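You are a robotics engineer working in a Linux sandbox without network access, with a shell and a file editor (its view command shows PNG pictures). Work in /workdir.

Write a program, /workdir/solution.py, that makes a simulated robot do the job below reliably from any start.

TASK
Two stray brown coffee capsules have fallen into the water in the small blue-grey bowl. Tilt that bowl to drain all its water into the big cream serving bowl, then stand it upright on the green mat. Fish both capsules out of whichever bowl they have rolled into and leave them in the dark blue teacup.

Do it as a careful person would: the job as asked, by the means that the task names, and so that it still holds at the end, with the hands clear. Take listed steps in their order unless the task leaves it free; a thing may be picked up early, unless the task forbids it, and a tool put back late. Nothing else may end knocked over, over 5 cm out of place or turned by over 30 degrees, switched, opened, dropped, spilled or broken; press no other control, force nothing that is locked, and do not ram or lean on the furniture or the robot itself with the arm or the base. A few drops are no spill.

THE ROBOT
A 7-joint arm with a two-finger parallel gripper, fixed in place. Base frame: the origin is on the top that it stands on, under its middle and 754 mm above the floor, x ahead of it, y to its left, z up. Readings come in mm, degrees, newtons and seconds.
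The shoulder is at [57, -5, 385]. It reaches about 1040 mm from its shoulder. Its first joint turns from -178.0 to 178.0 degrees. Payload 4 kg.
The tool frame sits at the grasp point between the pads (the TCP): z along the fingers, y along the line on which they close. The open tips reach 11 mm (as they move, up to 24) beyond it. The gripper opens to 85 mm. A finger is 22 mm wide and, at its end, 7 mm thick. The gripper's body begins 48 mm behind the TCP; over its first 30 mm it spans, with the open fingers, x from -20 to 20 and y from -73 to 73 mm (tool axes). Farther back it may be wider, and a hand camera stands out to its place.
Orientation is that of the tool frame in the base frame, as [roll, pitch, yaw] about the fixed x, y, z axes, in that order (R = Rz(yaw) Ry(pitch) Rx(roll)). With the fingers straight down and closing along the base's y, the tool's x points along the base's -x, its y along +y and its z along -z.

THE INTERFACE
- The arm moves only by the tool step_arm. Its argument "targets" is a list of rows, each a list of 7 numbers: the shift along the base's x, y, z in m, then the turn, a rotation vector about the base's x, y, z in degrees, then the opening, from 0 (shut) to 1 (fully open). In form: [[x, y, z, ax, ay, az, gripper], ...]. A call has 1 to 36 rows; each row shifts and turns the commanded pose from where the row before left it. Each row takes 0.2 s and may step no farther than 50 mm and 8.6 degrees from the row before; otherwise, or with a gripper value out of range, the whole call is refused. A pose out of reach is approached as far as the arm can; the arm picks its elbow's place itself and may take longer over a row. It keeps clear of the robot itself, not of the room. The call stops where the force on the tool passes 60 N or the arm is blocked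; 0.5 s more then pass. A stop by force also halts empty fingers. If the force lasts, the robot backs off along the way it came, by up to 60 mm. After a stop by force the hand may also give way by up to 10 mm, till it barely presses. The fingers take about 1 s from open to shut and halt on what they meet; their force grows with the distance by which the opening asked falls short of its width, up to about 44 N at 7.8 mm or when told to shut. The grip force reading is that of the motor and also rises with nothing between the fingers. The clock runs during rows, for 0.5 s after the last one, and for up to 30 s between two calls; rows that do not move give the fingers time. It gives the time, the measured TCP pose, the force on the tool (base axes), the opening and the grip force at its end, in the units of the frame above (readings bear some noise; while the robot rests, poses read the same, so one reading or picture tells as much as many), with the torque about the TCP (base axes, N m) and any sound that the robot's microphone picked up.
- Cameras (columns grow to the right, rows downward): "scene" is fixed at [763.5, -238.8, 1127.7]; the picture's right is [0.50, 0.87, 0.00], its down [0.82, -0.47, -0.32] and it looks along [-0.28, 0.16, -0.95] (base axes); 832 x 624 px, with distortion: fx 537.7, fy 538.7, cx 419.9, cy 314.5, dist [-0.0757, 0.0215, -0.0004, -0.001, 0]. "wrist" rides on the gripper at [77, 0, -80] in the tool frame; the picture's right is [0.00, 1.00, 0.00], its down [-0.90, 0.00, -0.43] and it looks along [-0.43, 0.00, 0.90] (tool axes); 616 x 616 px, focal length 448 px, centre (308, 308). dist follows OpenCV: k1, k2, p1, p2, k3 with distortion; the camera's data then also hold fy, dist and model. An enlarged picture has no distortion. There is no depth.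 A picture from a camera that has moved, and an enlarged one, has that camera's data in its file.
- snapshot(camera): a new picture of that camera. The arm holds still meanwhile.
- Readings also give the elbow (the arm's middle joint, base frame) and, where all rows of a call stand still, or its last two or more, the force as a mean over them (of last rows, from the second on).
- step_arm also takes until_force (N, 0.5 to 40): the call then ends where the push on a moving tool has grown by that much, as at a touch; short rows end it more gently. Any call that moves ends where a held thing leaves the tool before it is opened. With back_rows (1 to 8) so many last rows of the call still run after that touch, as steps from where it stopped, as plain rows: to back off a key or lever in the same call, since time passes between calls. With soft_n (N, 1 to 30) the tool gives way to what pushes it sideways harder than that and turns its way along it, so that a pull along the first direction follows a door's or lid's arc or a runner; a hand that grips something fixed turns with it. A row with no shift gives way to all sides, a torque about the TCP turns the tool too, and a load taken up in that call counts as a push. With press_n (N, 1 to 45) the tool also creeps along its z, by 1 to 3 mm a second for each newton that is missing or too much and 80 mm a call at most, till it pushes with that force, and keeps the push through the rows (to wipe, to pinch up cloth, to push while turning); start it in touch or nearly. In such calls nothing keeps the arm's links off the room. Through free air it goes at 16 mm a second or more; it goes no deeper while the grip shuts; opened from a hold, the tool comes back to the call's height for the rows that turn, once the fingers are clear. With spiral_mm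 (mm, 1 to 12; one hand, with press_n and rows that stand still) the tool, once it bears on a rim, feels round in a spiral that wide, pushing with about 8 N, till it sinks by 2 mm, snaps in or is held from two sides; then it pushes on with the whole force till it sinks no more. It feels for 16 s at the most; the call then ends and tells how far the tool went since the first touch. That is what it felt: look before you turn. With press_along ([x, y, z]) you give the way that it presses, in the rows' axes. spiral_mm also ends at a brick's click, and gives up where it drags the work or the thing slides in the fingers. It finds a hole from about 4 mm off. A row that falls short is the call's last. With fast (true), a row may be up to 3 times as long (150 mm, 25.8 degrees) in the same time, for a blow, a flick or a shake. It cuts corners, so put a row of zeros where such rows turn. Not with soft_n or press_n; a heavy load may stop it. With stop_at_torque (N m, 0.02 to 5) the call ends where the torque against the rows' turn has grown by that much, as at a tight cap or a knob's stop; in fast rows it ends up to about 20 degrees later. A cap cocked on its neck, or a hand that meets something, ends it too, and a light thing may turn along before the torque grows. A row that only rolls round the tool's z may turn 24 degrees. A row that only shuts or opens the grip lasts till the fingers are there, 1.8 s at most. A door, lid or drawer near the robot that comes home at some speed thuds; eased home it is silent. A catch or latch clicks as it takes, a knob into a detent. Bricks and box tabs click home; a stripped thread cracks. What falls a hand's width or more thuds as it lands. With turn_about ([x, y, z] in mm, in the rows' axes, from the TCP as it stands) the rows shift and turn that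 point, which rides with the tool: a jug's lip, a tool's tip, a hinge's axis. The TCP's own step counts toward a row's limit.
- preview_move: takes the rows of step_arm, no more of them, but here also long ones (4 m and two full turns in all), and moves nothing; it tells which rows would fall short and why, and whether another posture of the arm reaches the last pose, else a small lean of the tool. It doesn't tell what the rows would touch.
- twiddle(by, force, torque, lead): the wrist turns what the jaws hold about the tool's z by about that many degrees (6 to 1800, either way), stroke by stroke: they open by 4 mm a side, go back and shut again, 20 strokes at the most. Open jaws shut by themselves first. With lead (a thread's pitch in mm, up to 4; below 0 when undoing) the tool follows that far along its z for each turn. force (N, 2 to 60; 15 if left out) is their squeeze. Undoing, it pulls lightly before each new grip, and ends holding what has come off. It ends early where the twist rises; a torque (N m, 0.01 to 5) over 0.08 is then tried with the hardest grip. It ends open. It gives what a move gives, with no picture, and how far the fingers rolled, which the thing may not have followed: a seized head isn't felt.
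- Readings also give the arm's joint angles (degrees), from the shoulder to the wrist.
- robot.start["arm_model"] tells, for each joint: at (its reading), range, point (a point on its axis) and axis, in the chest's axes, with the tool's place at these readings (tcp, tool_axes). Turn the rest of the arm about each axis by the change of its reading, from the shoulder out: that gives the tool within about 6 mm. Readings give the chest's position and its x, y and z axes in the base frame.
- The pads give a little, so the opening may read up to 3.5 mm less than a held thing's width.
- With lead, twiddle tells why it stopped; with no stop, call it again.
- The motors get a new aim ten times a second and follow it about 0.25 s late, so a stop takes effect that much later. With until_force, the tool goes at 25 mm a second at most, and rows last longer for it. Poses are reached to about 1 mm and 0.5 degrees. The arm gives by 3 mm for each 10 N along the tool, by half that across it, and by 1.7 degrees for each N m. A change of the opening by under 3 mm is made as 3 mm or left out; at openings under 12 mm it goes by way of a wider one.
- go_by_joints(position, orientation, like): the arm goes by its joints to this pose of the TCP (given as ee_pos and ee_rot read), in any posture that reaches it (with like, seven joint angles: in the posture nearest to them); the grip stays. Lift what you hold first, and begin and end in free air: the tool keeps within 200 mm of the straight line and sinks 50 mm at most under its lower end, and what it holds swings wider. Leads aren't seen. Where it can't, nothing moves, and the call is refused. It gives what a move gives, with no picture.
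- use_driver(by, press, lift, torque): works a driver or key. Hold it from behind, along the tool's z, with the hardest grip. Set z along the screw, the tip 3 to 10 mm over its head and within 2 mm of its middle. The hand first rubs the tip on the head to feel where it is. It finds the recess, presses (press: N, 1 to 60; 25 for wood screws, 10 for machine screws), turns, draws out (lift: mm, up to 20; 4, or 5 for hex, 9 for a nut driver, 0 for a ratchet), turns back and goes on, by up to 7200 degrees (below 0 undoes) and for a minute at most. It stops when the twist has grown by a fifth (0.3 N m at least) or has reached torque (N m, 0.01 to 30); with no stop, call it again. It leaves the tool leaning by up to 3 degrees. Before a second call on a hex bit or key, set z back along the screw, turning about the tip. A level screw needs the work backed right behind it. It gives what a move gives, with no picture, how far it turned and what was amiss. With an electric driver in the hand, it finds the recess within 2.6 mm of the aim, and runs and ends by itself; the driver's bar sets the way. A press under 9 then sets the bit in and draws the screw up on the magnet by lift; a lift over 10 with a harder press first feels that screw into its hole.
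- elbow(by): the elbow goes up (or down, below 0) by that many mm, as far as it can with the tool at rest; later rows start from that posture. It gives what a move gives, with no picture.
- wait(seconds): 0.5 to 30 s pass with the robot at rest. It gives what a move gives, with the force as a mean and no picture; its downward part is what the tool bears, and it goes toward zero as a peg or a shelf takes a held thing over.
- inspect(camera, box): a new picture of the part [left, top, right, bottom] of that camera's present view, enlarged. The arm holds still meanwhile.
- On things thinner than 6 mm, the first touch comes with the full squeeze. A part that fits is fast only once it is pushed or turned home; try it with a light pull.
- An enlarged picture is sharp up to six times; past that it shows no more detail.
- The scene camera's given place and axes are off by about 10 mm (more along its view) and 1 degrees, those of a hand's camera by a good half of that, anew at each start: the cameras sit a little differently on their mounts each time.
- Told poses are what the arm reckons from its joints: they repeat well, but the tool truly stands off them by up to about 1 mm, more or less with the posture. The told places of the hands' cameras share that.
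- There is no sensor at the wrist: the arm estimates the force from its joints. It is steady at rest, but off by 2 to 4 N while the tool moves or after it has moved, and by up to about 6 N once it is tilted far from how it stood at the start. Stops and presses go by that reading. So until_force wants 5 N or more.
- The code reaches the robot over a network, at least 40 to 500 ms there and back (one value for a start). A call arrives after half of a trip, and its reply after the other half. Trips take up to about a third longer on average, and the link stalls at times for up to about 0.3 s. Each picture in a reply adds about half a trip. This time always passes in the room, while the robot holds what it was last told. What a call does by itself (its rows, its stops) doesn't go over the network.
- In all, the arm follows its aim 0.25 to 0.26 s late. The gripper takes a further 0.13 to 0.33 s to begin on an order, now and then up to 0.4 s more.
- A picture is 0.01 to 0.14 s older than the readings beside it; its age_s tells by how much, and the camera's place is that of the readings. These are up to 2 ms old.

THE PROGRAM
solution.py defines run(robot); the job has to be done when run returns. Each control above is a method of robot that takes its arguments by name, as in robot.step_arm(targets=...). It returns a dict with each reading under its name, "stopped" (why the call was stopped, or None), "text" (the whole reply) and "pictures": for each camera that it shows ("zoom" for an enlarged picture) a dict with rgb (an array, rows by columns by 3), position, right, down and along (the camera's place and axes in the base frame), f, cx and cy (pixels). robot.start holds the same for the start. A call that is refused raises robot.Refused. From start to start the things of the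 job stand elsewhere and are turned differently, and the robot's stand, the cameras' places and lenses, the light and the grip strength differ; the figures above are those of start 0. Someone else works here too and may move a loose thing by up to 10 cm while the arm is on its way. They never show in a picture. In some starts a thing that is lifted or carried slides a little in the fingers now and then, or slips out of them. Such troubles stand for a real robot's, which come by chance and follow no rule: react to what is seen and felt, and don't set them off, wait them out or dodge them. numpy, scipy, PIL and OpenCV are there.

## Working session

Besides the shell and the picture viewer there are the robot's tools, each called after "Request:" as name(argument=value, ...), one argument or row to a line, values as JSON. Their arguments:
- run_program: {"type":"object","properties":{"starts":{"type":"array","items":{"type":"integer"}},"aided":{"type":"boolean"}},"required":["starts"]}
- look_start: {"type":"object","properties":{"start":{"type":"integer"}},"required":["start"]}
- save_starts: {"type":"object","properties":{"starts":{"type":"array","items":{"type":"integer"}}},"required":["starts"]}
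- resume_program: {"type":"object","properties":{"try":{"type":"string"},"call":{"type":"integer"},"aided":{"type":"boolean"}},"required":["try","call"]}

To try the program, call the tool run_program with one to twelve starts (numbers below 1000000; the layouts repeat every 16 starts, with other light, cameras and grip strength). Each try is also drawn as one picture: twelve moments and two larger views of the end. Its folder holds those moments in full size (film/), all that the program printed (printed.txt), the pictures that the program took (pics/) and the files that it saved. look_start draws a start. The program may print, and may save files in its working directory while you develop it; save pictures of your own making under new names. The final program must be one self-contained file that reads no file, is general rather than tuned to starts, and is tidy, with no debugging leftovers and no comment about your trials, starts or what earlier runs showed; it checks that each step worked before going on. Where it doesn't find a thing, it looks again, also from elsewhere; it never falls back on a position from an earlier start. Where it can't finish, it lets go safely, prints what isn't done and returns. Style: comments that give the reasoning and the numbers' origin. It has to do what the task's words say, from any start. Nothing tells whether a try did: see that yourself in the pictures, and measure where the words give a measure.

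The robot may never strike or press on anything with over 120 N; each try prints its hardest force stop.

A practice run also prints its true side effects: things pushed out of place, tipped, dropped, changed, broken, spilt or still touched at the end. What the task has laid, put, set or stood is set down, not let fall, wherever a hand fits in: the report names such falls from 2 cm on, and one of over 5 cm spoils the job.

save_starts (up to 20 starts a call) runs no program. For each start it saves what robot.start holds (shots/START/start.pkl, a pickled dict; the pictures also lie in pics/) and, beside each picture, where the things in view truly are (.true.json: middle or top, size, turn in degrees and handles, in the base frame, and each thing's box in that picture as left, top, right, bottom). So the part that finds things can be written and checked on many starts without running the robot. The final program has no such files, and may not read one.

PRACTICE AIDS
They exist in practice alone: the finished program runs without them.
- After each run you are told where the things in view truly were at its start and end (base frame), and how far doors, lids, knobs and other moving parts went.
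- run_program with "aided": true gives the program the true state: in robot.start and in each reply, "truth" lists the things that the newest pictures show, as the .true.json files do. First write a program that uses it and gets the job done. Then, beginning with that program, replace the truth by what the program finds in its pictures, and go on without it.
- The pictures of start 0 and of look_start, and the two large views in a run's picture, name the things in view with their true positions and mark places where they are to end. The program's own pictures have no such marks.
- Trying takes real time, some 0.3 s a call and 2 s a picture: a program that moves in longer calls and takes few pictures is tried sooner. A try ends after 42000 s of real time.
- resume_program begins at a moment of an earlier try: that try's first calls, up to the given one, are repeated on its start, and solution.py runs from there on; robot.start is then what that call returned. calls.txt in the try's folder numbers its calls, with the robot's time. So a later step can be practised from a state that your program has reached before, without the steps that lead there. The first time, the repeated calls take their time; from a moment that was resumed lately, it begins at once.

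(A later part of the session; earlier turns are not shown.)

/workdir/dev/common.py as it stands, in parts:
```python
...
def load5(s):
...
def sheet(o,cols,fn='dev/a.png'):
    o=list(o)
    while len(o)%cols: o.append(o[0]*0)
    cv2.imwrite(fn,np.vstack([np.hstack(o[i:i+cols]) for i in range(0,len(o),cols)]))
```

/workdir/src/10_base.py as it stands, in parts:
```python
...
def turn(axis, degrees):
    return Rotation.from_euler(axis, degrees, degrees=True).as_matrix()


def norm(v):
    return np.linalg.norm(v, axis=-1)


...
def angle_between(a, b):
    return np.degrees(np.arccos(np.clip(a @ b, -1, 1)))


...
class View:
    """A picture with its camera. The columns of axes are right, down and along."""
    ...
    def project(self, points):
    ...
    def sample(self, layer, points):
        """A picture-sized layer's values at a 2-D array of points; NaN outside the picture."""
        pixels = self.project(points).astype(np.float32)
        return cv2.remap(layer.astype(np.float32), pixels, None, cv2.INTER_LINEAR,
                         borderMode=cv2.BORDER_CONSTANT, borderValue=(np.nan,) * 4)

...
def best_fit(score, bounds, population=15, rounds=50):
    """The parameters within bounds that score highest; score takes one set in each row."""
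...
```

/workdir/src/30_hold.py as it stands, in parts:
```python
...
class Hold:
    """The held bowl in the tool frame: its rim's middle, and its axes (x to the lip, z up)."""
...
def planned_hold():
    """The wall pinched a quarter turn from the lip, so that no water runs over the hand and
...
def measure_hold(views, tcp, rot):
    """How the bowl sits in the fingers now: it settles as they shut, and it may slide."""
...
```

```bash
cd /workdir && cat src/25_capsules.py src/28_hand.py src/30_hold.py
```

```text
# ---------------------------------------------------------------- finding capsules
# A capsule is a cone 27 long with a thin flange at its wide end, shut by a pale foil.
HALF_LENGTH, NARROW_RADIUS, WIDE_RADIUS = 13.5, 11.8, 15.0
FLANGE_RADIUS, FOIL_RADIUS = 18.5, 16.0
PATCH_PITCH = 1.5
PATCH = np.array([uv for uv in product(np.arange(-24, 25, PATCH_PITCH), repeat=2)
                  if np.hypot(*uv) < 25], np.float32)       # covers a capsule at any angle


def capsule_edges(centres, axes):
    """For each pose, points round the flange and round the narrow end: what it rests on."""
    first = np.cross(axes, [0.01, 0.02, 1.0])
    first /= norm(first)[:, None]
    ring = RIM_SPOKES[::10, :2] @ np.stack([first, np.cross(axes, first)], axis=1)
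    end = HALF_LENGTH * axes[:, None]
    return centres[:, None] + np.hstack([end + FLANGE_RADIUS * ring, NARROW_RADIUS * ring - end])


@dataclass(frozen=True, eq=False)
class Capsule:
    centre: np.ndarray
    axis: np.ndarray        # toward the foil

    @property
    def edges(self):
        return capsule_edges(self.centre[None], self.axis[None])[0]

    def distance(self, points):
        """Roughly how far points are from its surface; below 0 inside."""
        along = (points - self.centre) @ self.axis
        across = norm(points - self.centre - along[..., None] * self.axis)
        radius = np.interp(along, [-HALF_LENGTH, 9, HALF_LENGTH],
                           [NARROW_RADIUS, WIDE_RADIUS, FLANGE_RADIUS])
        return np.maximum(np.abs(along) - HALF_LENGTH, across - radius)


@cache
def capsule_looks():
    """For each whole degree between axis and line of sight, over PATCH (first coordinate
    toward the foil): the distance outside the outline, and how brown it is (0 to 1)."""
    angle = np.radians(np.arange(181))[:, None]
    facing, sine = np.cos(angle), np.sin(angle) + 1e-6
    u, v = PATCH.T

    def outside_disc(at, radius):
        """The distance from the ellipse that a cross-section of the capsule shows."""
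        squash = np.maximum(np.abs(facing), 0.04)
        w = (u - at * sine) / squash
        r = np.hypot(w, v) + 1e-6
        return (r - radius) * r / np.maximum(np.hypot(w / squash, v), r)

    at = np.clip(u / sine, -HALF_LENGTH, HALF_LENGTH)
    body = outside_disc(at, np.interp(at, [-HALF_LENGTH, HALF_LENGTH],
                                      [NARROW_RADIUS, WIDE_RADIUS]))
    outside = np.minimum(body, outside_disc(HALF_LENGTH, FLANGE_RADIUS))
    foil = np.clip(0.5 - outside_disc(HALF_LENGTH, FOIL_RADIUS) / PATCH_PITCH, 0, 1)
    brown = np.clip(0.5 - outside / PATCH_PITCH, 0, 1) - foil * (facing > 0.04)
    return outside.astype(np.float32), brown.astype(np.float32)


def capsule_patches(view, centres, axes):
    """For each pose: the pixels of PATCH, and its two rows of capsule_looks."""
    sight = view.position - centres
    sight /= norm(sight)[:, None]
    facing = np.sum(axes * sight, axis=1)
    lengthwise = axes - facing[:, None] * sight
    lengthwise /= norm(lengthwise)[:, None] + 1e-9
    middle = view.project(centres)[:, None]
    steps = np.stack([lengthwise, np.cross(sight, lengthwise)], axis=1)
    pixels = middle + PATCH @ (view.project(centres[:, None] + steps) - middle)
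    angle = np.round(np.degrees(np.arccos(np.clip(facing, -1, 1)))).astype(int)
    outside, brown = capsule_looks()
    return pixels.astype(np.float32), outside[angle], brown[angle]


def brown_evidence(view, vessel):
    """For each pixel in a vessel's opening: from 1 (capsule) to -1 (china). Elsewhere 0."""
    rim = view.project(vessel.rim + RIM_SPOKES * (vessel.kind.radius - 4))
    opening = cv2.fillPoly(np.zeros_like(view.paleness), [np.round(rim).astype(np.int32)], 1) > 0
    if not opening.any():
        return np.zeros_like(view.paleness)
    # Shade makes cream china a little browner, so compare with the china close by.
    china = opening & (view.paleness > 0.8 * np.percentile(view.paleness[opening], 80))
    spread = 15 * view.focal[0] / norm(vessel.foot - view.position)
    near = (cv2.GaussianBlur(view.paleness * china, (0, 0), spread)
            / (cv2.GaussianBlur(china.astype(np.float32), (0, 0), spread) + 1e-6))
    return np.clip((0.84 * near - view.paleness) / 0.08, -1, 1) * opening


def fit_capsule(views, evidence, near, ground):
    """The capsule near a point that explains most evidence, and that area (square mm)."""
    def axes_of(x):
        tilt = np.radians(x[:, 4:])
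        return flat(x[:, 3]) * np.sin(tilt) + UP * np.cos(tilt)

    def score(x):
        centres, axes, total = x[:, :3], axes_of(x), 0.0
        for view, layer in zip(views, evidence):
            pixels, outside, brown = capsule_patches(view, centres, axes)
            seen = cv2.remap(layer, pixels, None, cv2.INTER_LINEAR)
            # Brown on the foil or just outside the outline speaks against the pose.
            stray = (np.clip(3 - outside, 0, 1) - brown) * np.maximum(seen, 0)
            total = total + np.sum(brown * seen - 0.3 * stray, axis=1)
        sunk = np.maximum(-1 - ground.distance(capsule_edges(centres, axes)).min(axis=1), 0)
        return total * PATCH_PITCH ** 2 / len(views) - 40 * sunk

    box = [(c - 13, c + 13) for c in near]
    # Foil up and foil down look too unlike for one search to get from one to the other.
    x, area = max((best_fit(score, box + [(-200, 200), tilts], 14, 50)
                   for tilts in ((0, 35), (35, 90), (90, 145), (145, 180))),
                  key=lambda fit: fit[1])
    return Capsule(x[:3], axes_of(x[None])[0]), area


def without_capsule(views, evidence, capsule):
    """The evidence with what this capsule covers made neutral."""
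    rest = []
    for view, layer in zip(views, evidence):
        pixels, outside, _ = capsule_patches(view, capsule.centre[None], capsule.axis[None])
        hull = cv2.convexHull(np.round(pixels[outside < 1.5]).astype(np.int32))
        rest.append(cv2.fillConvexPoly(layer.copy(), hull, 0))
    return rest


def capsules_in(views, vessel, most):
    """Up to so many capsules that lie or float in a vessel."""
    places = np.vstack([level_grid(*vessel.around(vessel.kind.radius - 10), z, 2.0)
                        for z in vessel.foot[2] + np.arange(22, 58, 4)])
    evidence = [brown_evidence(view, vessel) for view in views]
    capsules, rest = [], evidence
    for _ in range(most + 1):
        # A capsule's middle is a place that lies deep in a brown patch in every view.
        depths = []
        for view, layer in zip(views, rest):
            pixel = norm(vessel.foot - view.position) / view.focal[0]
            solid = ndimage.binary_fill_holes(
                ndimage.binary_dilation(layer > 0, iterations=1 + int(2 / pixel)))
            depths.append(view.sample(ndimage.distance_transform_edt(solid), places) * pixel)
        depth = np.nan_to_num(np.prod(depths, axis=0) ** (1 / len(views)))
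        if len(capsules) == most or depth.max() < 4:
            break
        capsule, area = fit_capsule(views, rest, places.reshape(-1, 3)[depth.argmax()], vessel)
        # The least that a capsule shows is its flange's ring, 270 square mm if sharp.
        if area > 100:
            capsules.append(capsule)
        rest = without_capsule(views, rest, capsule)
    if len(capsules) == 2 and norm(capsules[0].centre - capsules[1].centre) < 50:
        # Neighbours merge in the pictures: fit each again with the other one left out.
        for i in (0, 1):
            rest = without_capsule(views, evidence, capsules[1 - i])
            capsules[i] = fit_capsule(views, rest, capsules[i].centre, vessel)[0]
    return capsules


# ---------------------------------------------------------------- room for the hand
def tip_reach(width):
    """How far the tips stand beyond the TCP: 24 shut and 11 open, swinging on 57 mm links."""
    return np.sqrt(57 ** 2 - (width / 2 - 5.5) ** 2) - 33


@cache
def hand_points(width):
    """Points that fill the hand at this opening (tool frame), as measured in pictures of it."""
    half, tip = width / 2, tip_reach(width)
    finger = [((-11, 11), (half, half + 7), (tip - 38, tip)),               # pad
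              ((-8, 8), (half + 7, half + 13), (tip - 42, tip - 7)),        # its back
              ((-18, 18), (half, half + 15), (tip - 52, tip - 40)),         # knuckle
              ((-14, 14), (half + 15, half + 31), (tip - 70, tip - 45))]    # link
    body = [((-20, 20), (0, 73), (-90, -48)), ((-38, 38), (0, 42), (-160, -80)),
            ((60, 100), (0, 22), (-115, -78)), ((-54, -32), (0, 17), (-120, -82))]
    points = np.array([p for boxes, pitch in ((finger, 8), (body, 20)) for box in boxes
                       for p in product(*(np.linspace(a, b, 1 + int(np.ceil((b - a) / pitch)))
                                          for a, b in box))])
    return np.vstack([points, points * [1, -1, 1]])


def gap(things, points):
    return min((thing.distance(points).min() for thing in things), default=np.inf)


def plan_grasp(capsule, fixed, loose, away_from):
    """Tool pose and opening to take a capsule, or None. The hand must clear the fixed things,
    should clear the loose ones, and should not shut along a line in away_from again."""
    best, best_cost = None, np.inf
    for lean, sideways, roll in product(range(-20, 56, 5), (0, -12, 12), range(-90, 91, 6)):
        rot = hand_at(capsule.centre, lean, roll) @ turn("x", sideways)
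        if not in_reach(capsule.centre - 13 * rot[:, 2], rot):
            continue
        # Across the cone is the surest hold, end to end the next; aslant it may pop out.
        slant = np.degrees(np.arcsin(min(1, abs(rot[:, 1] @ capsule.axis))))
        posture = (min(slant, 100 - slant) ** 2 / 30 + 0.15 * abs(lean) + 0.2 * abs(sideways)
                   + 0.02 * abs(roll) + sum(8 * (rot[:, 1] @ y) ** 8 for y in away_from))
        for depth, opening, aside in product((10, 7, 4), (54, 46), (0, -4, 4)):
            cost = posture + 1.2 * (10 - depth) + 0.4 * (54 - opening) + 0.8 * abs(aside)
            if cost >= best_cost:
                continue
            tcp = capsule.centre + rot @ [0, aside, depth - tip_reach(30)]
            coming = np.vstack([hand_points(opening) - back * UP for back in (0, 20, 45)])
            coming, shut = (tcp + p @ rot.T for p in (coming, hand_points(28)))
            room = min(gap(fixed, coming), gap(fixed, shut))
            cost += 3 * max(4 - room, 0) + 3 * max(3 - gap(loose, coming), 0)
            cost += 1.5 * max(1 - gap(loose, shut), 0)
            if room > 1 and cost < best_cost:
                best, best_cost = (tcp, rot, opening), cost
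    return best


def plan_release(held, opening, cup, fixed, inside):
    """The tool pose that brings a held capsule (tool frame) lowest in the cup, with the opened
    hand clear of the fixed things and both clear of the capsules inside. Or None."""
    best, best_cost = None, np.inf
    hand = hand_points(round(opening))
    edges = held.edges
    load = np.vstack([edges, (edges + np.roll(edges, len(edges) // 2, axis=0)) / 2])
    heights = np.arange(76, 24, -2)
    for lean, roll, aside in product(range(0, 51, 5), range(-90, 91, 30), range(-15, 16, 5)):
        rot = hand_at(cup.foot, lean, roll)
        # The first one goes a little to one side, to leave room for the second.
        posture = 0.1 * lean + 0.02 * abs(roll) - (0 if inside else 0.3 * abs(aside))
        base = cup.foot + aside * flat(heading(rot[:, 0])) - rot @ held.centre
        for height in heights:
            tcp = base + UP * height
            fingers, capsule = tcp + hand @ rot.T, tcp + load @ rot.T
            if (gap([cup], fingers) < 2.5 or gap([cup], capsule) < 2.5 or gap(fixed, fingers) < 6
                    or gap(inside, np.vstack([fingers, capsule])) < 1):
                break
            if height + posture < best_cost and in_reach(tcp, rot):
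                best, best_cost = (tcp, rot), height + posture
    return best


# ---------------------------------------------------------------- holding the small bowl
@dataclass(frozen=True)
class Hold:
    """The held bowl in the tool frame: its rim's middle, and its axes (x to the lip, z up)."""
    middle: np.ndarray
    axes: np.ndarray

    def tool_pose(self, middle, axes):
        rot = axes @ self.axes.T
        return middle - rot @ self.middle, rot


def planned_hold():
    """The wall pinched a quarter turn from the lip, so that no water runs over the hand and
    the camera ends up on top. The wall leans by 13.5 and tops out 81 from the middle. The
    tips go 38 down it, nearly all of its straight part, against the water's leverage."""
    rot = turn("z", 180) @ turn("x", -13.5) @ HAND_DOWN
    tcp = np.array([0.0, -81.0, 0.0]) + (38 - tip_reach(5)) * rot[:, 2]
    return Hold(-rot.T @ tcp, rot.T)


def measure_hold(views, tcp, rot):
    """How the bowl sits in the fingers now: it settles as they shut, and it may slide."""
    planned = planned_hold()
    spokes = RIM_SPOKES @ planned.axes.T

    def turns(x):
        return Rotation.from_euler("xy", x[..., 3:], degrees=True).as_matrix()

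    def score(x):
        middles = tcp + (turns(x) @ planned.middle + x[:, :3]) @ rot.T
        outward = spokes @ np.swapaxes(turns(x), 1, 2) @ rot.T
        total = 0.0
        for view in views:
            pixel = norm(middles[0] - view.position) / view.focal[0]
            inner, outer = (view.sample(view.whiteness, middles[:, None] + outward * (
                SMALL.radius + GLARE * pixel + side * (1 + pixel))) for side in (-1, 1))
            total = total + np.nansum(np.tanh((inner - outer) / 4), axis=1)
        # Where the pictures leave it open, prefer the hold as planned.
        return total - 0.5 * np.sum((x / [12, 2, 15, 3, 6]) ** 2, axis=1)

    x, _ = best_fit(score, [(-25, 25), (-4, 4), (-8, 32), (-8, 8), (-25, 25)], 30, 80)
    return Hold(turns(x) @ planned.middle + x[:3], turns(x) @ planned.axes)


# Tilt, and the lip's height over the table. The heights keep the small bowl 20 or more
# clear of the serving bowl and the stream short. Water starts to run at 12 to 25 and the
# wall is level at 77; the last steps let the rest run off.
POUR = ((0, 185), (10, 160), (20, 145), (30, 130), (45, 115), (60, 105), (75, 100), (92, 100))


def pour_pose(hold, serving, tilt, height):
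    """The tool pose that holds the lip over the serving bowl at this tilt."""
    outward = heading(serving.foot - SHOULDER)
    # Pouring to the right and a little toward the robot keeps the wrist at mid-range and
    # off the laid part of the table. A far bowl needs another way, or its nearer half.
    for nearer, swing in product((0, 25, 50), sorted(range(-40, 41, 2), key=abs)):
        way = outward - 115 + swing
        lip = serving.foot + 15 * flat(way) - nearer * flat(outward) + UP * height
        axes = turn("z", way) @ turn("y", tilt)
        pose = hold.tool_pose(lip - SMALL.radius * axes[:, 0], axes)
        if in_reach(*pose):
            return pose
    raise Unfinished("the serving bowl is out of reach")
```

```bash
cd /workdir && cat dev/lib0.py dev/e3.py dev/common.py dev/t5.py dev/t6.py
```

```text
import numpy as np, cv2, pickle
from scipy.spatial.transform import Rotation as Rot
def rotv(v): return Rot.from_rotvec(np.asarray(v,float),degrees=True).as_matrix()
DOWN=np.diag([-1.,1,-1])
class A:
    def __init__(s,robot):
        s.r=robot; s.last=robot.start; s.g=min(1,robot.start['grip_width']/85) if robot.start['finger_force']<8 else 0.; s.log=[]
        s.truth=robot.start.get('truth')
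    @property
    def p(s): return np.array(s.last['ee_pos'],float)
    @property
    def R(s): return Rot.from_euler('xyz',s.last['ee_rot'],degrees=True).as_matrix()
    def say(s,t=''):
        l=s.last; print(t,'t',l['time_s'],l['ee_pos'],l['ee_rot'],'F',l['contact_force'],'T',l['wrist_torque'],'w',l['grip_width'],l['finger_force'],'q',l['joint angles'],l['stopped'] or '', l.get('sound',''))
    def rows(s,poses,g,mm=40,deg=7):
        out=[];p,R=s.p,s.R
        for p1,R1 in poses:
            d=np.asarray(p1,float)-p; w=Rot.from_matrix(R1@R.T).as_rotvec(degrees=True)
            n=max(1,int(np.ceil(max(np.linalg.norm(d)/mm,np.linalg.norm(w)/deg))))
            out+=[[*(d/n/1000),*(w/n),g]]*n; p,R=np.asarray(p1,float),R1
        return [[float(x) for x in r] for r in out]
    def path(s,poses,g=None,mm=40,deg=7,**k):
        if g is not None: s.g=g
        rows=s.rows(poses,s.g,mm,deg)
        for i in range(0,len(rows),36):
            s.last=s.r.step_arm(targets=rows[i:i+36],**k)
            if s.last['stopped']: s.say('STOP'); break
        return s.last
    def go(s,p,R=None,**k): return s.path([(p,s.R if R is None else R)],**k)
    def grip(s,g,n=1):
        s.g=g; s.last=s.r.step_arm(targets=[[0,0,0,0,0,0,float(g)]]*n)
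    def shot(s,name,cam='wrist',box=None):
        r=s.r.snapshot(camera=cam) if box is None else s.r.inspect(camera=cam,box=[int(b) for b in box])
        pic=list(r['pictures'].values())[0]
        s.log.append(dict(name=name,pic=dict(pic),p=s.p,R=s.R,truth=r.get('truth'),w=s.last['grip_width']))
        if r.get('truth'): s.truth=r['truth']
        cv2.imwrite(f'x_{name}.png',np.ascontiguousarray(pic['rgb'][:,:,::-1]))
        return r
    def save(s): pickle.dump(s.log,open('log.pkl','wb'))
    def th(s,name):
        t=s.truth; t=t['things'] if isinstance(t,dict) else t
        return [x for x in t if x['name']==name]
def proj(c,P):
    d=np.asarray(P,float)-c['position']; z=d@c['along']
    return np.array([c['cx']+c['f']*(d@c['right'])/z,c['cy']+c['f']*(d@c['down'])/z])
def run(robot):
    a=A(robot)
    b=np.array(a.th('washing-up bowl')[0]['centre']); S=np.array(a.th('serving bowl')[0]['centre']); m=np.array([x for x in a.th('table mat') if 'top' in x][0]['top'])
    c=np.array(a.th('teacup')[0]['centre'])
    z0=a.th('washing-up bowl')[0]['foot_top_z'][0]
    FW=rotv([0,0,180])@DOWN
    Rp=rotv([0,0,-40])@FW
    a.last=robot.go_by_joints(position=[400,-330,380.],orientation=list(Rot.from_matrix(Rp).as_euler('xyz',degrees=True)),like=[-44,20,0,85,0,75,0])
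    a.shot('scene0','scene')
    def view(n,T,lean,yaw,dist):
        az=np.degrees(np.arctan2(T[1],T[0]-60))
        for extra in range(0,50,5):
            R=rotv([0,0,az])@rotv([0,-lean-extra,0])@rotv([0,0,yaw])@FW
            P=T-R@(np.array([77,0,-80.])+dist*np.array([-.36,0,.933]))
            if np.linalg.norm(P-309.5*R[:,2]-[60,0,385])<710: break
        a.go(P,R); a.last=robot.wait(seconds=.5); a.shot(n)
    B=b+[0,0,30]
    view('v0',B,0,70,320); view('v1',B,0,-70,320); view('v2',B,10,0,260); view('v3',(B+S+c)/3,25,0,520)
    view('v4',S+[0,0,50],45,0,360); view('v5',(S+c)/2,25,50,460); view('v6',(S+c)/2,25,-50,460); view('v7',c+[0,0,30],40,0,280)
    a.go([b[0]+60,b[1]+60,260],FW); a.shot('scene1','scene')
    b=np.array(a.th('washing-up bowl')[0]['centre']); S=np.array(a.th('serving bowl')[0]['centre'])
    Rg=rotv([-13.5,0,0])@FW
    for k in range(2):
        b=np.array(a.th('washing-up bowl')[0]['centre'])
        C=np.array([b[0],b[1],z0+61]); G=C+[0,81,0]+Rg[:,2]*9
        a.go(G-Rg[:,2]*70,Rg,g=0.4); a.shot('pre')
    a.go(G,Rg,mm=15); a.shot('at')
    a.grip(0.); p0,Rr=G,Rg
    a.go(G+[0,0,15],Rg,mm=3); a.shot('held1')
    a.go(a.p+[0,0,115],mm=12)
    Cl=Rr.T@(C-p0)
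    def pose(th,h,off):
        S=np.array(a.th('serving bowl')[0]['centre'])
        y0=np.degrees(np.arctan2(S[1],S[0]-60))+65
        for dy in sorted(range(-40,41,2),key=abs):
            yaw=y0+dy
            B=rotv([0,0,yaw])@rotv([0,-th,0]); R=B@Rr
            lip=np.array([S[0],S[1],z0+h])+rotv([0,0,yaw])@np.array([-off,0,0])
            P=lip-B@np.array([-84,0,0])-R@Cl
            if np.linalg.norm(P-309.5*R[:,2]-[60,0,385])<715: break
        return P,R
    a.path([pose(0,191,20)],mm=12,deg=3); a.shot('over'); a.shot('overs','scene')
    a.path([pose(*x) for x in ((10,160,20),(20,145,20),(30,130,15),(45,115,10))],mm=10,deg=1.2); a.shot('t45'); a.shot('t45s','scene')
    a.path([pose(*x) for x in ((60,105,5),(70,100,0),(84,100,0))],mm=10,deg=1.5); a.shot('t84'); print('q84',a.last['joint angles'],a.last['elbow'])
    a.path([pose(th,h,10) for th,h in ((60,130),(40,150),(20,175),(0,191))])
    Rm=rotv([0,0,-90])@Rr
    a.go(m+[0,0,191]-Rm@Cl,Rm,mm=30); a.shot('mat'); a.shot('mats','scene'); a.go(m+[0,0,75]-Rm@Cl,Rm,mm=20)
    a.last=robot.step_arm(targets=[[0,0,-.002,0,0,0,0]]*13,until_force=6)
    a.grip(.4); a.go(a.p-a.R[:,2]*120); a.grip(1)
    M=m+[0,0,20]
    view('m0',M,0,-50,240); view('m1',M,-5,20,220); view('s0',S,25,0,260); view('s1',S,50,0,260)
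    a.save()
import glob,pickle,json,time,sys,warnings
exec(''.join(open(f).read() for f in sorted(glob.glob('/workdir/src/*.py'))))
np.set_printoptions(precision=1,suppress=True,linewidth=200)
Z6=np.zeros(6)
def load5(s):
    L={l['name']:l for l in pickle.load(open(f'runs/005_start{s}/log.pkl','rb'))}
    import os
    fn=f'dev/cal5_{s}.pkl'
    if not os.path.exists(fn):
        sv=View('scene',L['scene0']['pic'],Z6); S=[find_vessel(sv,k,-5) for k in (SMALL,SERVING,CUP)]; O=list(S)
        for i in range(8):
            v=View('wrist',L[f'v{i}']['pic'],Z6)
            O+=[f for g in S if (f:=find_vessel(v,g.vessel.kind,-5,(g.vessel.foot[:2]-70,g.vessel.foot[:2]+70),.6))]
        m,t,V,w=calibrate(O); print('cal',m,t,[v.foot for v in V.values()],w)
        pickle.dump((m,t,[V[k].foot for k in (SMALL,SERVING,CUP)]),open(fn,'wb'))
    m,t,F=pickle.load(open(fn,'rb'))
    return L,m,t,{k:Vessel(k,f) for k,f in zip((SMALL,SERVING,CUP),F)}
def draw(v,caps,P,half=75,size=300):
    u=v.project(P); h=half*v.focal[0]/norm(P-v.position); k=size/2/h
    M=np.array([[k,0,size/2-k*u[0]],[0,k,size/2-k*u[1]]]); im=cv2.warpAffine(np.ascontiguousarray(v.picture['rgb'][:,:,::-1]),M,(size,size),flags=cv2.INTER_CUBIC)
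    for c in caps:
        e1=np.cross(c.axis,[.3,.5,.81]); e1/=norm(e1); e2=np.cross(c.axis,e1); ring=RIM_SPOKES[:,:1]*e1+RIM_SPOKES[:,1:2]*e2
        for t,r,col in ((13.5,18.5,(0,255,0)),(-13.5,11.8,(255,255,0))):
            q=(v.project(c.centre+t*c.axis+r*ring)-u)*k+size/2; cv2.polylines(im,[np.round(q*8).astype('i4')],True,col,1,cv2.LINE_AA,3)
    return im
def sheet(o,cols,fn='dev/a.png'):
    o=list(o)
    while len(o)%cols: o.append(o[0]*0)
    cv2.imwrite(fn,np.vstack([np.hstack(o[i:i+cols]) for i in range(0,len(o),cols)]))
exec(open('dev/common.py').read())
o=[]
for s in (0,2,3,4,9):
    L,m,t,V=load5(s)
    for names,kind in ((('m0','m1'),SMALL),(('s0','s1'),SERVING),(('v1','v2'),SMALL)):
        vs=[View('wrist',L[n]['pic'],m['wrist']) for n in names]
        ves=find_vessel(vs[0],SMALL,t+6).vessel if names[0]=='m0' else V[kind]
        t0=time.process_time(); C=capsules_in(vs,ves); tr=[np.array(x['centre']) for x in L[names[1]]['truth'] if x['name']=='coffee capsule']; tl=[x['tilt'] for x in L[names[1]]['truth'] if x['name']=='coffee capsule']
        print(s,names[0],f'{time.process_time()-t0:.1f}s',[(min((c.centre-x for x in tr),key=norm),round(angle_between(c.axis,UP))) for c in C],tl)
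        if C: o+=[draw(v,C,np.mean([c.centre for c in C],0),75,240) for v in vs]
sheet(o,6)
exec(open('dev/common.py').read())
for s in (0,2,3,4,9):
    L,m,t,V=load5(s)
    for names in (('held1',),('over','overs'),('t45','t45s'),('mat','mats')):
        vs=[View(c,L[n]['pic'],m[c]) for n,c in zip(names,('wrist','scene'))]; l=L[names[0]]
        t0=time.process_time(); h=measure_hold(vs,l['p'],l['R']); ax=l['R']@h.axes[:,2]; c=l['p']+l['R']@h.middle-29*ax
        tr=[x for x in l['truth'] if x['name']=='washing-up bowl'][0]
        sv=[find_vessel(v,SERVING,t,V[SERVING].around(120),.1) for v in vs]
        print(s,names[0],f'{time.process_time()-t0:.1f}s',c-tr['centre'],round(angle_between(ax,UP),1),tr['tilt'],h.middle-planned_hold().middle,[(round(f.share,2),round(norm(f.vessel.foot-V[SERVING].foot))) for f in sv if f])
```

```bash
cd /workdir && sed -i 's/capsules_in(vs,ves)/capsules_in(vs,ves,2)/' dev/t5.py && time python3 dev/t5.py
```

```text
0 m0 1.1s [(array([-1. ,  0.3,  0.2]), 3), (array([0.1, 0.1, 0.3]), 81)] [0, 78]
0 s0 0.1s [] [0, 78]
0 v1 2.0s [(array([ 0.2,  1.7, -1. ]), 67), (array([ 0. ,  1.2, -1.1]), 67)] [65, 64]
2 m0 0.7s [(array([-0.5, -0.3,  0.1]), 4)] [0, 66]
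2 s0 0.7s [(array([-0.3, -1.2, -1.3]), 69)] [66]
2 v1 2.2s [(array([ 0.3,  0.5, -2.5]), 68), (array([ 0.7,  1.1, -2.9]), 69)] [65, 64]
3 m0 0.1s [] [117, 117]
3 s0 1.7s [(array([ 1.9,  1.1, -1.1]), 119), (array([ 0.9, -0.4, -3.4]), 118)] [117, 117]
3 v1 1.9s [(array([ 1.2,  1.4, -2.1]), 67), (array([ 0.8,  1.6, -1.1]), 66)] [63, 64]
4 m0 0.1s [] [118, 65]
4 s0 1.1s [(array([-4.1,  0.4,  6.2]), 93), (array([-0.2, -0.1,  1. ]), 66)] [118, 65]
4 v1 2.0s [(array([ 0.1,  1.3, -2.2]), 68), (array([-0.1,  1.9, -1.1]), 68)] [64, 64]
9 m0 1.0s [(array([-0.2, -0.5, -0.8]), 76), (array([-1.4,  0.3,  0.4]), 179)] [78, 180]
9 s0 0.1s [] [78, 180]
9 v1 1.9s [(array([ 0.5,  2.1, -1.8]), 68), (array([ 0.1,  1.9, -1.5]), 64)] [66, 64]
real	0m19.785s
user	0m19.276s
sys	0m0.165s
```

View /workdir/dev/a.png

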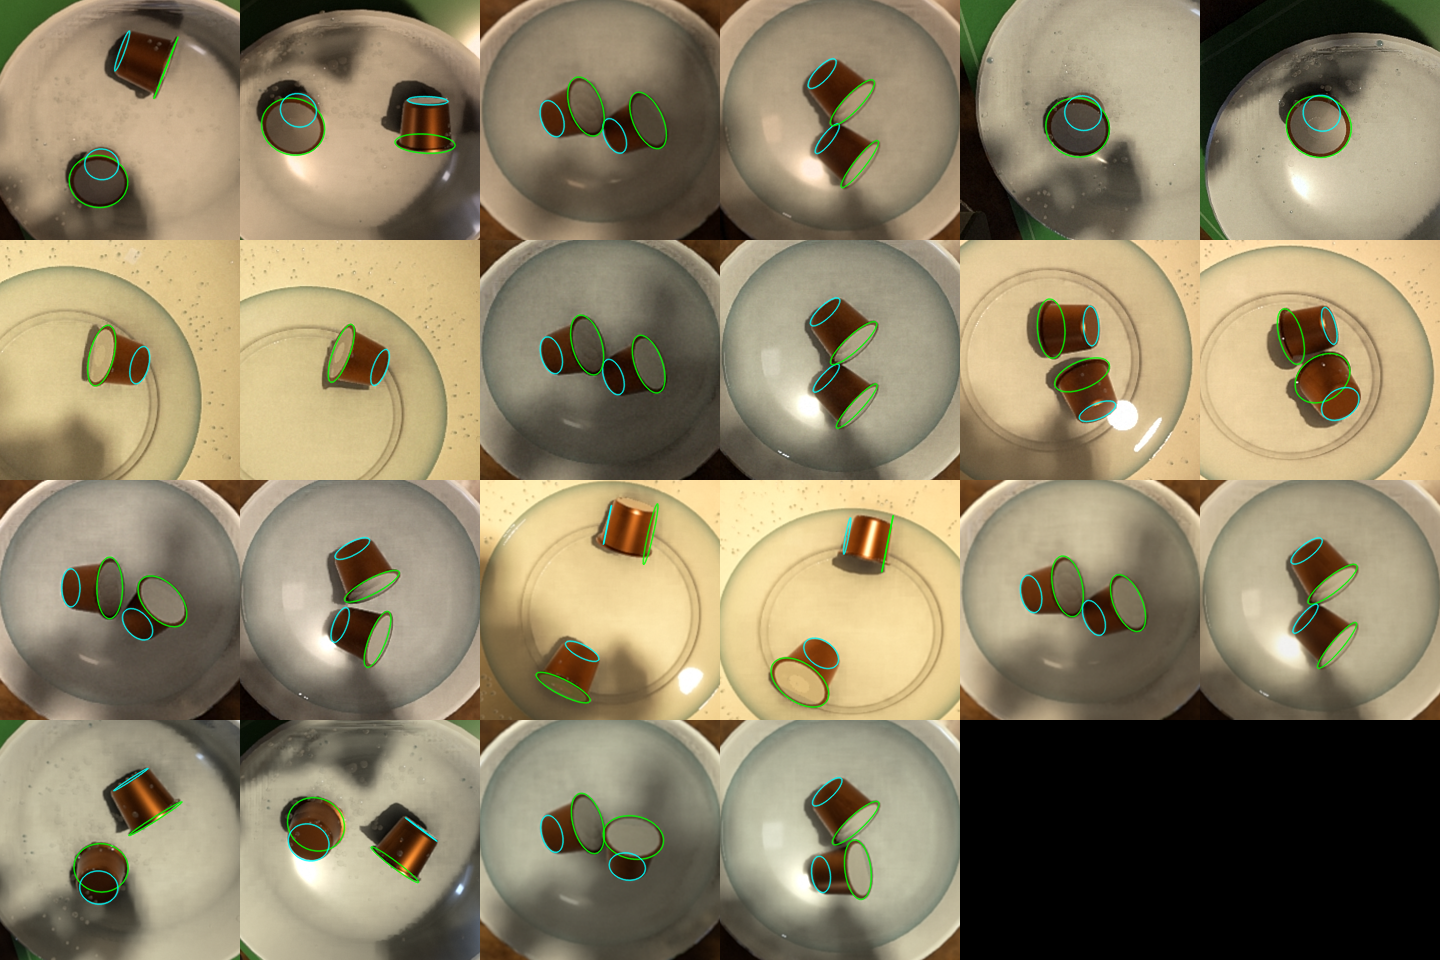

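View /workdir/start0/pics/000_scene.png

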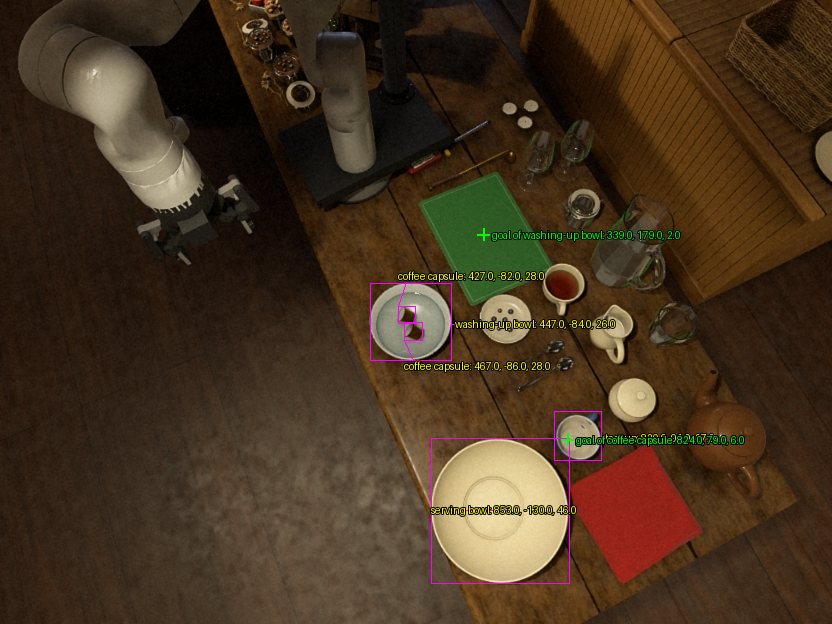

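```bash
cd /workdir && cat > dev/t6.py <<'E'
exec(open('dev/common.py').read())
o=[]
for s in (0,2,3,4,9):
    L,m,t,V=load5(s)
    for names in (('held1',),('over','overs'),('t45','t45s'),('t84',),('mat','mats')):
        vs=[View(c,L[n]['pic'],m[c]) for n,c in zip(names,('wrist','scene'))]; l=L[names[0]]
        t0=time.process_time(); h=measure_hold(vs,l['p'],l['R']); ax=l['R']@h.axes[:,2]; c=l['p']+l['R']@h.middle-29*ax
        tr=[x for x in l['truth'] if x['name']=='washing-up bowl'][0]
        p=planned_hold()
        print(s,names[0],f'{time.process_time()-t0:.1f}s','err',(c-tr['centre'])@l['R'],round(angle_between(ax,UP),1),tr['tilt'],'true dev',(tr['centre']-l['p'])@l['R']-(p.middle-29*p.axes[:,2]))
        im=np.ascontiguousarray(vs[0].picture['rgb'][:,:,::-1]).copy()
        for hh,col in ((p,(0,0,255)),(h,(0,255,0))):
            q=vs[0].project(l['p']+(hh.middle+85*RIM_SPOKES@hh.axes.T)@l['R'].T)
            for u in q: cv2.circle(im,tuple(int(a) for a in u),3,col,-1)
        o.append(cv2.resize(im,(280,280),interpolation=cv2.INTER_AREA))
sheet(o,5)
print([x for x in L['scene0']['truth'] if x['name'] in('table mat','washing-up bowl')])
E
python3 dev/t6.py
```

```text
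0 held1 0.2s err [-4.8 -0.7  2.6] 4.9 2 true dev [ 7.1 -1.4 10.5]
0 over 0.3s err [-1.1 -1.   0.1] 0.9 2 true dev [ 6.  -0.3 10.2]
0 t45 0.3s err [-0.  -1.9 -1. ] 44.7 45 true dev [5.  0.6 9.1]
0 t84 0.2s err [-2.9  0.1  3.5] 81.5 84 true dev [5.3 0.2 8.7]
0 mat 0.3s err [-2.2  0.7  1.2] 5.0 2 true dev [ 4.9 -1.1 16.5]
2 held1 0.2s err [-2.7 -0.6  0.8] 4.2 1 true dev [ 3.7 -0.7  9. ]
2 over 0.2s err [ -0.2   0.4 -15.6] 5.1 1 true dev [ 3.8 -0.   7.5]
2 t45 0.3s err [ 1.3  2.1 -0.2] 45.4 45 true dev [ 4.  -0.2  7.5]
2 t84 0.1s err [-3.  -0.7  3.6] 80.6 84 true dev [ 3.4 -0.5  7.8]
2 mat 0.3s err [-0.1  0.9  0.6] 2.8 1 true dev [ 2.8 -1.1  7.8]
3 held1 0.2s err [-3.9 -0.8  1.7] 4.0 1 true dev [ 4.  -0.7  7.3]
3 over 0.2s err [0.6 3.8 6.3] 1.9 1 true dev [ 3.8 -1.5  8.1]
3 t45 0.2s err [0.3 1.7 1.6] 45.3 45 true dev [ 3.3 -1.3  7.6]
3 t84 0.2s err [0.6 1.3 2.5] 83.5 84 true dev [ 3.3 -1.   6.6]
3 mat 0.2s err [-1.6 -1.7  1.8] 4.3 1 true dev [ 5.1 -0.   7.5]
4 held1 0.2s err [-4.1  0.   2.1] 2.8 2 true dev [-4.8 -1.   8.7]
4 over 0.3s err [-0.9  0.  -0. ] 4.4 2 true dev [-5.6 -0.3  9.1]
4 t45 0.4s err [-1.9  0.9  1.5] 46.2 47 true dev [-4.8 -0.5 13.7]
4 t84 0.2s err [-5.2 -2.   4.7] 81.3 86 true dev [-5.  -0.1 13.5]
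4 mat 0.3s err [ 0.5  0.5 -2.6] 3.7 3 true dev [-4.3 -1.6 20.1]
9 held1 0.2s err [-3.7 -0.5  3.8] 3.1 2 true dev [-0.8  0.1  9.1]
9 over 0.3s err [-0.1 -0.3 -2.3] 4.0 1 true dev [-1.  -0.7 15.6]
9 t45 0.3s err [ 1.6 -1.8 -0.8] 44.6 45 true dev [-1.4 -0.4 15.6]
9 t84 0.2s err [ 5.1  1.3 14.2] 89.2 84 true dev [-1.2 -0.6 14.7]
9 mat 0.3s err [-4.3  0.4 -8.2] 9.2 1 true dev [-0.2 -1.1 16.1]
[{'name': 'washing-up bowl', 'centre': [477.0, 15.0, 26.0], 'size': [170.0, 166.0, 61.0], 'yaw': 0.0, 'tilt': 0, 'foot_top_z': [-4.0, 57.0]}, {'name': 'table mat', 'top': [342.0, 264.0, 2.0], 'size': [232.0, 172.0], 'yaw': 0.0}]
```

View /workdir/dev/a.png

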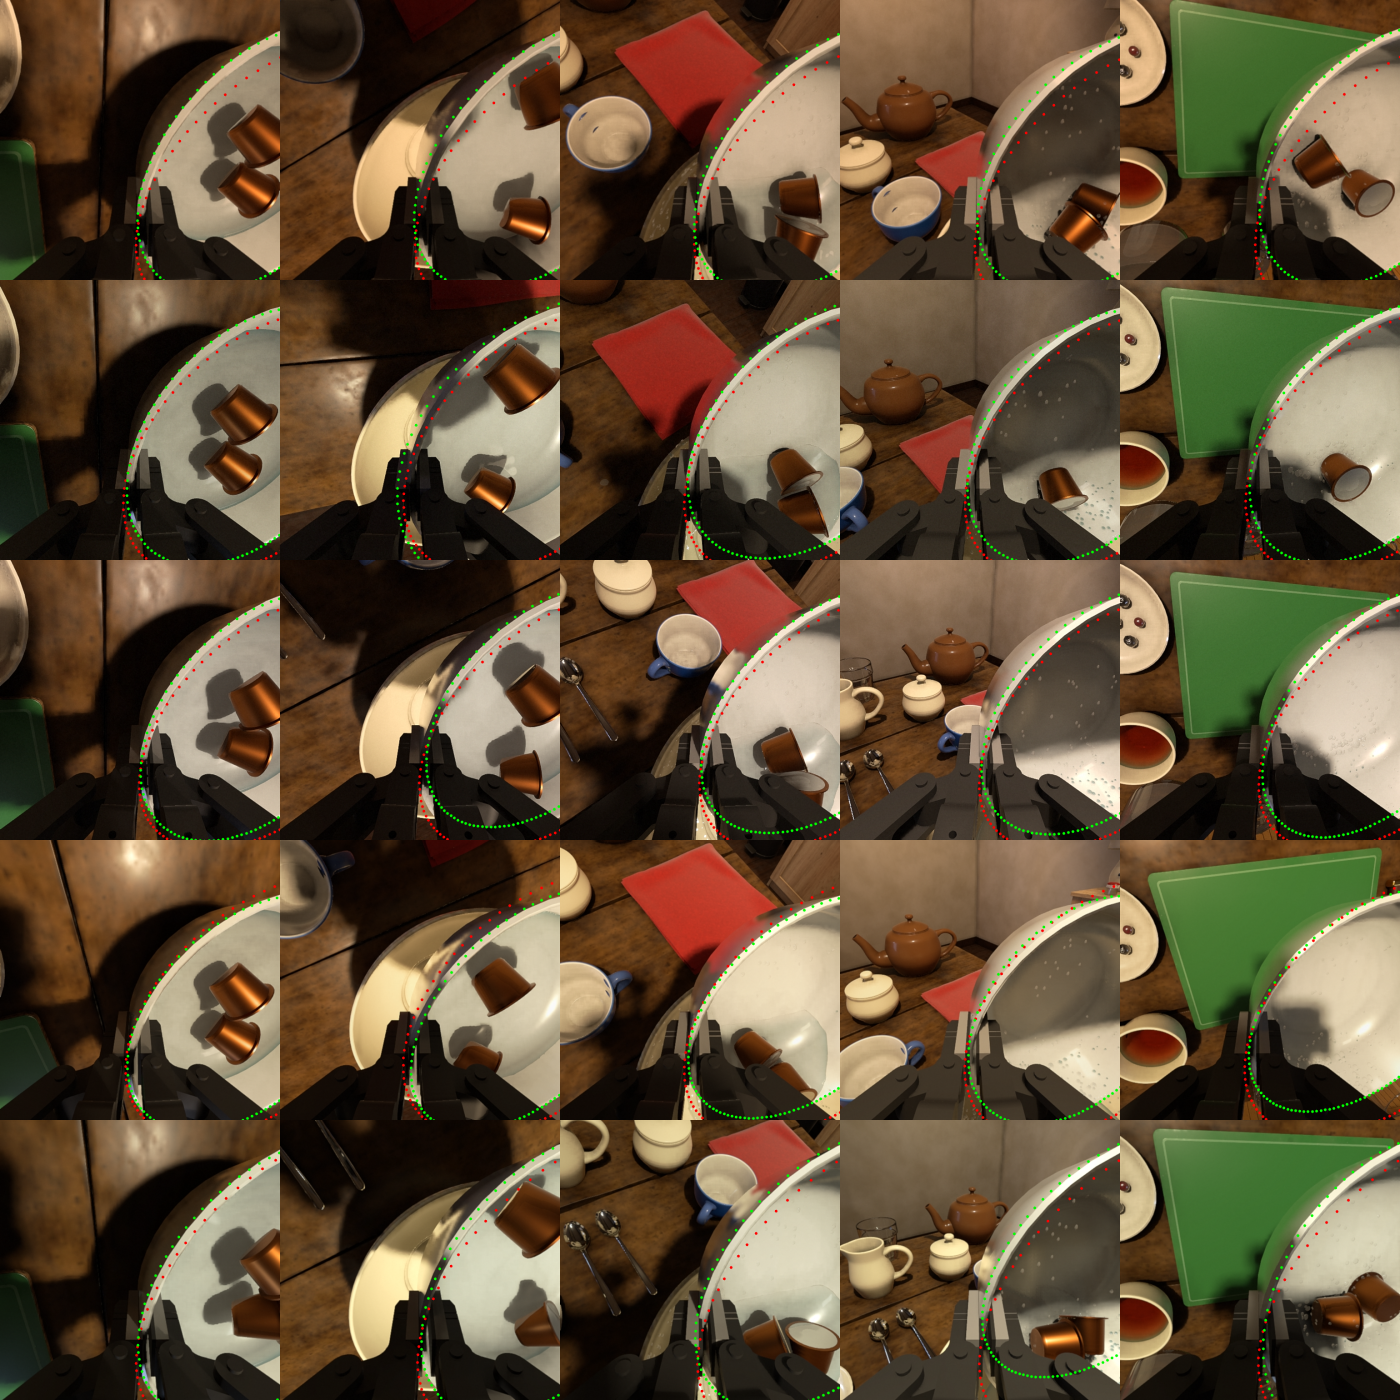

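```bash
cd /workdir && python3 - <<'E'
s=open('src/30_hold.py').read()
a=s.index('def measure_hold'); b=s.index('# Tilt, and the lip')
s=s[:a]+'''def measure_hold(views, tcp, rot):
    """How the bowl sits now. Between flat pads it can shift two ways and swivel."""
    planned = planned_hold()
    spokes = RIM_SPOKES @ planned.axes.T

    def moved(x):
        swivel = turn("y", x[:, 2:])
        return swivel @ planned.middle + x[:, :2] @ [[1, 0, 0], [0, 0, 1]], swivel

    def score(x):
        middles, swivel = moved(x)
        middles, outward = tcp + middles @ rot.T, spokes @ np.swapaxes(swivel, 1, 2) @ rot.T
        total = 0.0
        for view in views:
            pixel = norm(middles[0] - view.position) / view.focal[0]
            inner, outer = (view.sample(view.whiteness, middles[:, None] + outward * (
                SMALL.radius + GLARE * pixel + side * (1 + pixel))) for side in (-1, 1))
            total = total + np.nansum(np.tanh(np.maximum(inner - outer, 0) / 4), axis=1)
        # Where the pictures leave it open, prefer the hold as planned.
        return total - np.sum((x / [10, 15, 4]) ** 2, axis=1) ** 0.5 * 2

    x, _ = best_fit(score, [(-20, 20), (-4, 32), (-25, 25)], 60, 40)
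    middles, swivel = moved(x[None])
    return Hold(middles[0], swivel[0] @ planned.axes)


'''+s[b:]
open('src/30_hold.py','w').write(s)
E
python3 dev/t6.py
```

```text
0 held1 0.1s err [-1.1  1.4 -0.9] 0.9 2 true dev [ 7.1 -1.4 10.5]
0 over 0.2s err [-0.2  0.3 -0.8] 0.5 2 true dev [ 6.  -0.3 10.2]
0 t45 0.2s err [ 0.2 -0.6 -0.8] 45.1 45 true dev [5.  0.6 9.1]
0 t84 0.1s err [-0.1 -0.2  0.5] 83.5 84 true dev [5.3 0.2 8.7]
0 mat 0.2s err [-1.3  1.1  0.7] 2.7 2 true dev [ 4.9 -1.1 16.5]
2 held1 0.1s err [-0.9  0.7 -1.1] 0.4 1 true dev [ 3.7 -0.7  9. ]
2 over 0.2s err [-1.   0.   4.3] 0.1 1 true dev [ 3.8 -0.   7.5]
2 t45 0.2s err [0.6 0.2 2.6] 46.8 45 true dev [ 4.  -0.2  7.5]
2 t84 0.1s err [1.4 0.5 0.9] 84.5 84 true dev [ 3.4 -0.5  7.8]
2 mat 0.2s err [-0.   1.1  0.8] 0.8 1 true dev [ 2.8 -1.1  7.8]
3 held1 0.2s err [-3.3  0.7  2.7] 1.7 1 true dev [ 4.  -0.7  7.3]
3 over 0.2s err [ 1.1  1.5 -2. ] 0.2 1 true dev [ 3.8 -1.5  8.1]
3 t45 0.2s err [1.1 1.3 0.9] 45.7 45 true dev [ 3.3 -1.3  7.6]
3 t84 0.2s err [-0.3  1.   0.3] 82.9 84 true dev [ 3.3 -1.   6.6]
3 mat 0.2s err [-1.4  0.   1.6] 0.6 1 true dev [ 5.1 -0.   7.5]
4 held1 0.2s err [-0.2  1.  -0.8] 0.6 2 true dev [-4.8 -1.   8.7]
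4 over 0.2s err [-0.3  0.3 -0.3] 2.2 2 true dev [-5.6 -0.3  9.1]
4 t45 0.3s err [-1.4  0.5  0.9] 46.7 47 true dev [-4.8 -0.5 13.7]
4 t84 0.2s err [-1.2  0.1  0.8] 85.6 86 true dev [-5.  -0.1 13.5]
4 mat 0.2s err [ 1.2  1.6 -1.9] 3.4 3 true dev [-4.3 -1.6 20.1]
9 held1 0.2s err [-0.8 -0.1 -0. ] 0.8 2 true dev [-0.8  0.1  9.1]
9 over 0.2s err [ 0.8  0.7 -0.2] 0.9 1 true dev [-1.  -0.7 15.6]
9 t45 0.2s err [1.8 0.4 1.8] 45.4 45 true dev [-1.4 -0.4 15.6]
9 t84 0.2s err [1.3 0.6 3.6] 84.2 84 true dev [-1.2 -0.6 14.7]
9 mat 0.3s err [-0.6  1.1  0.9] 0.5 1 true dev [-0.2 -1.1 16.1]
[{'name': 'washing-up bowl', 'centre': [477.0, 15.0, 26.0], 'size': [170.0, 166.0, 61.0], 'yaw': 0.0, 'tilt': 0, 'foot_top_z': [-4.0, 57.0]}, {'name': 'table mat', 'top': [342.0, 264.0, 2.0], 'size': [232.0, 172.0], 'yaw': 0.0}]
```

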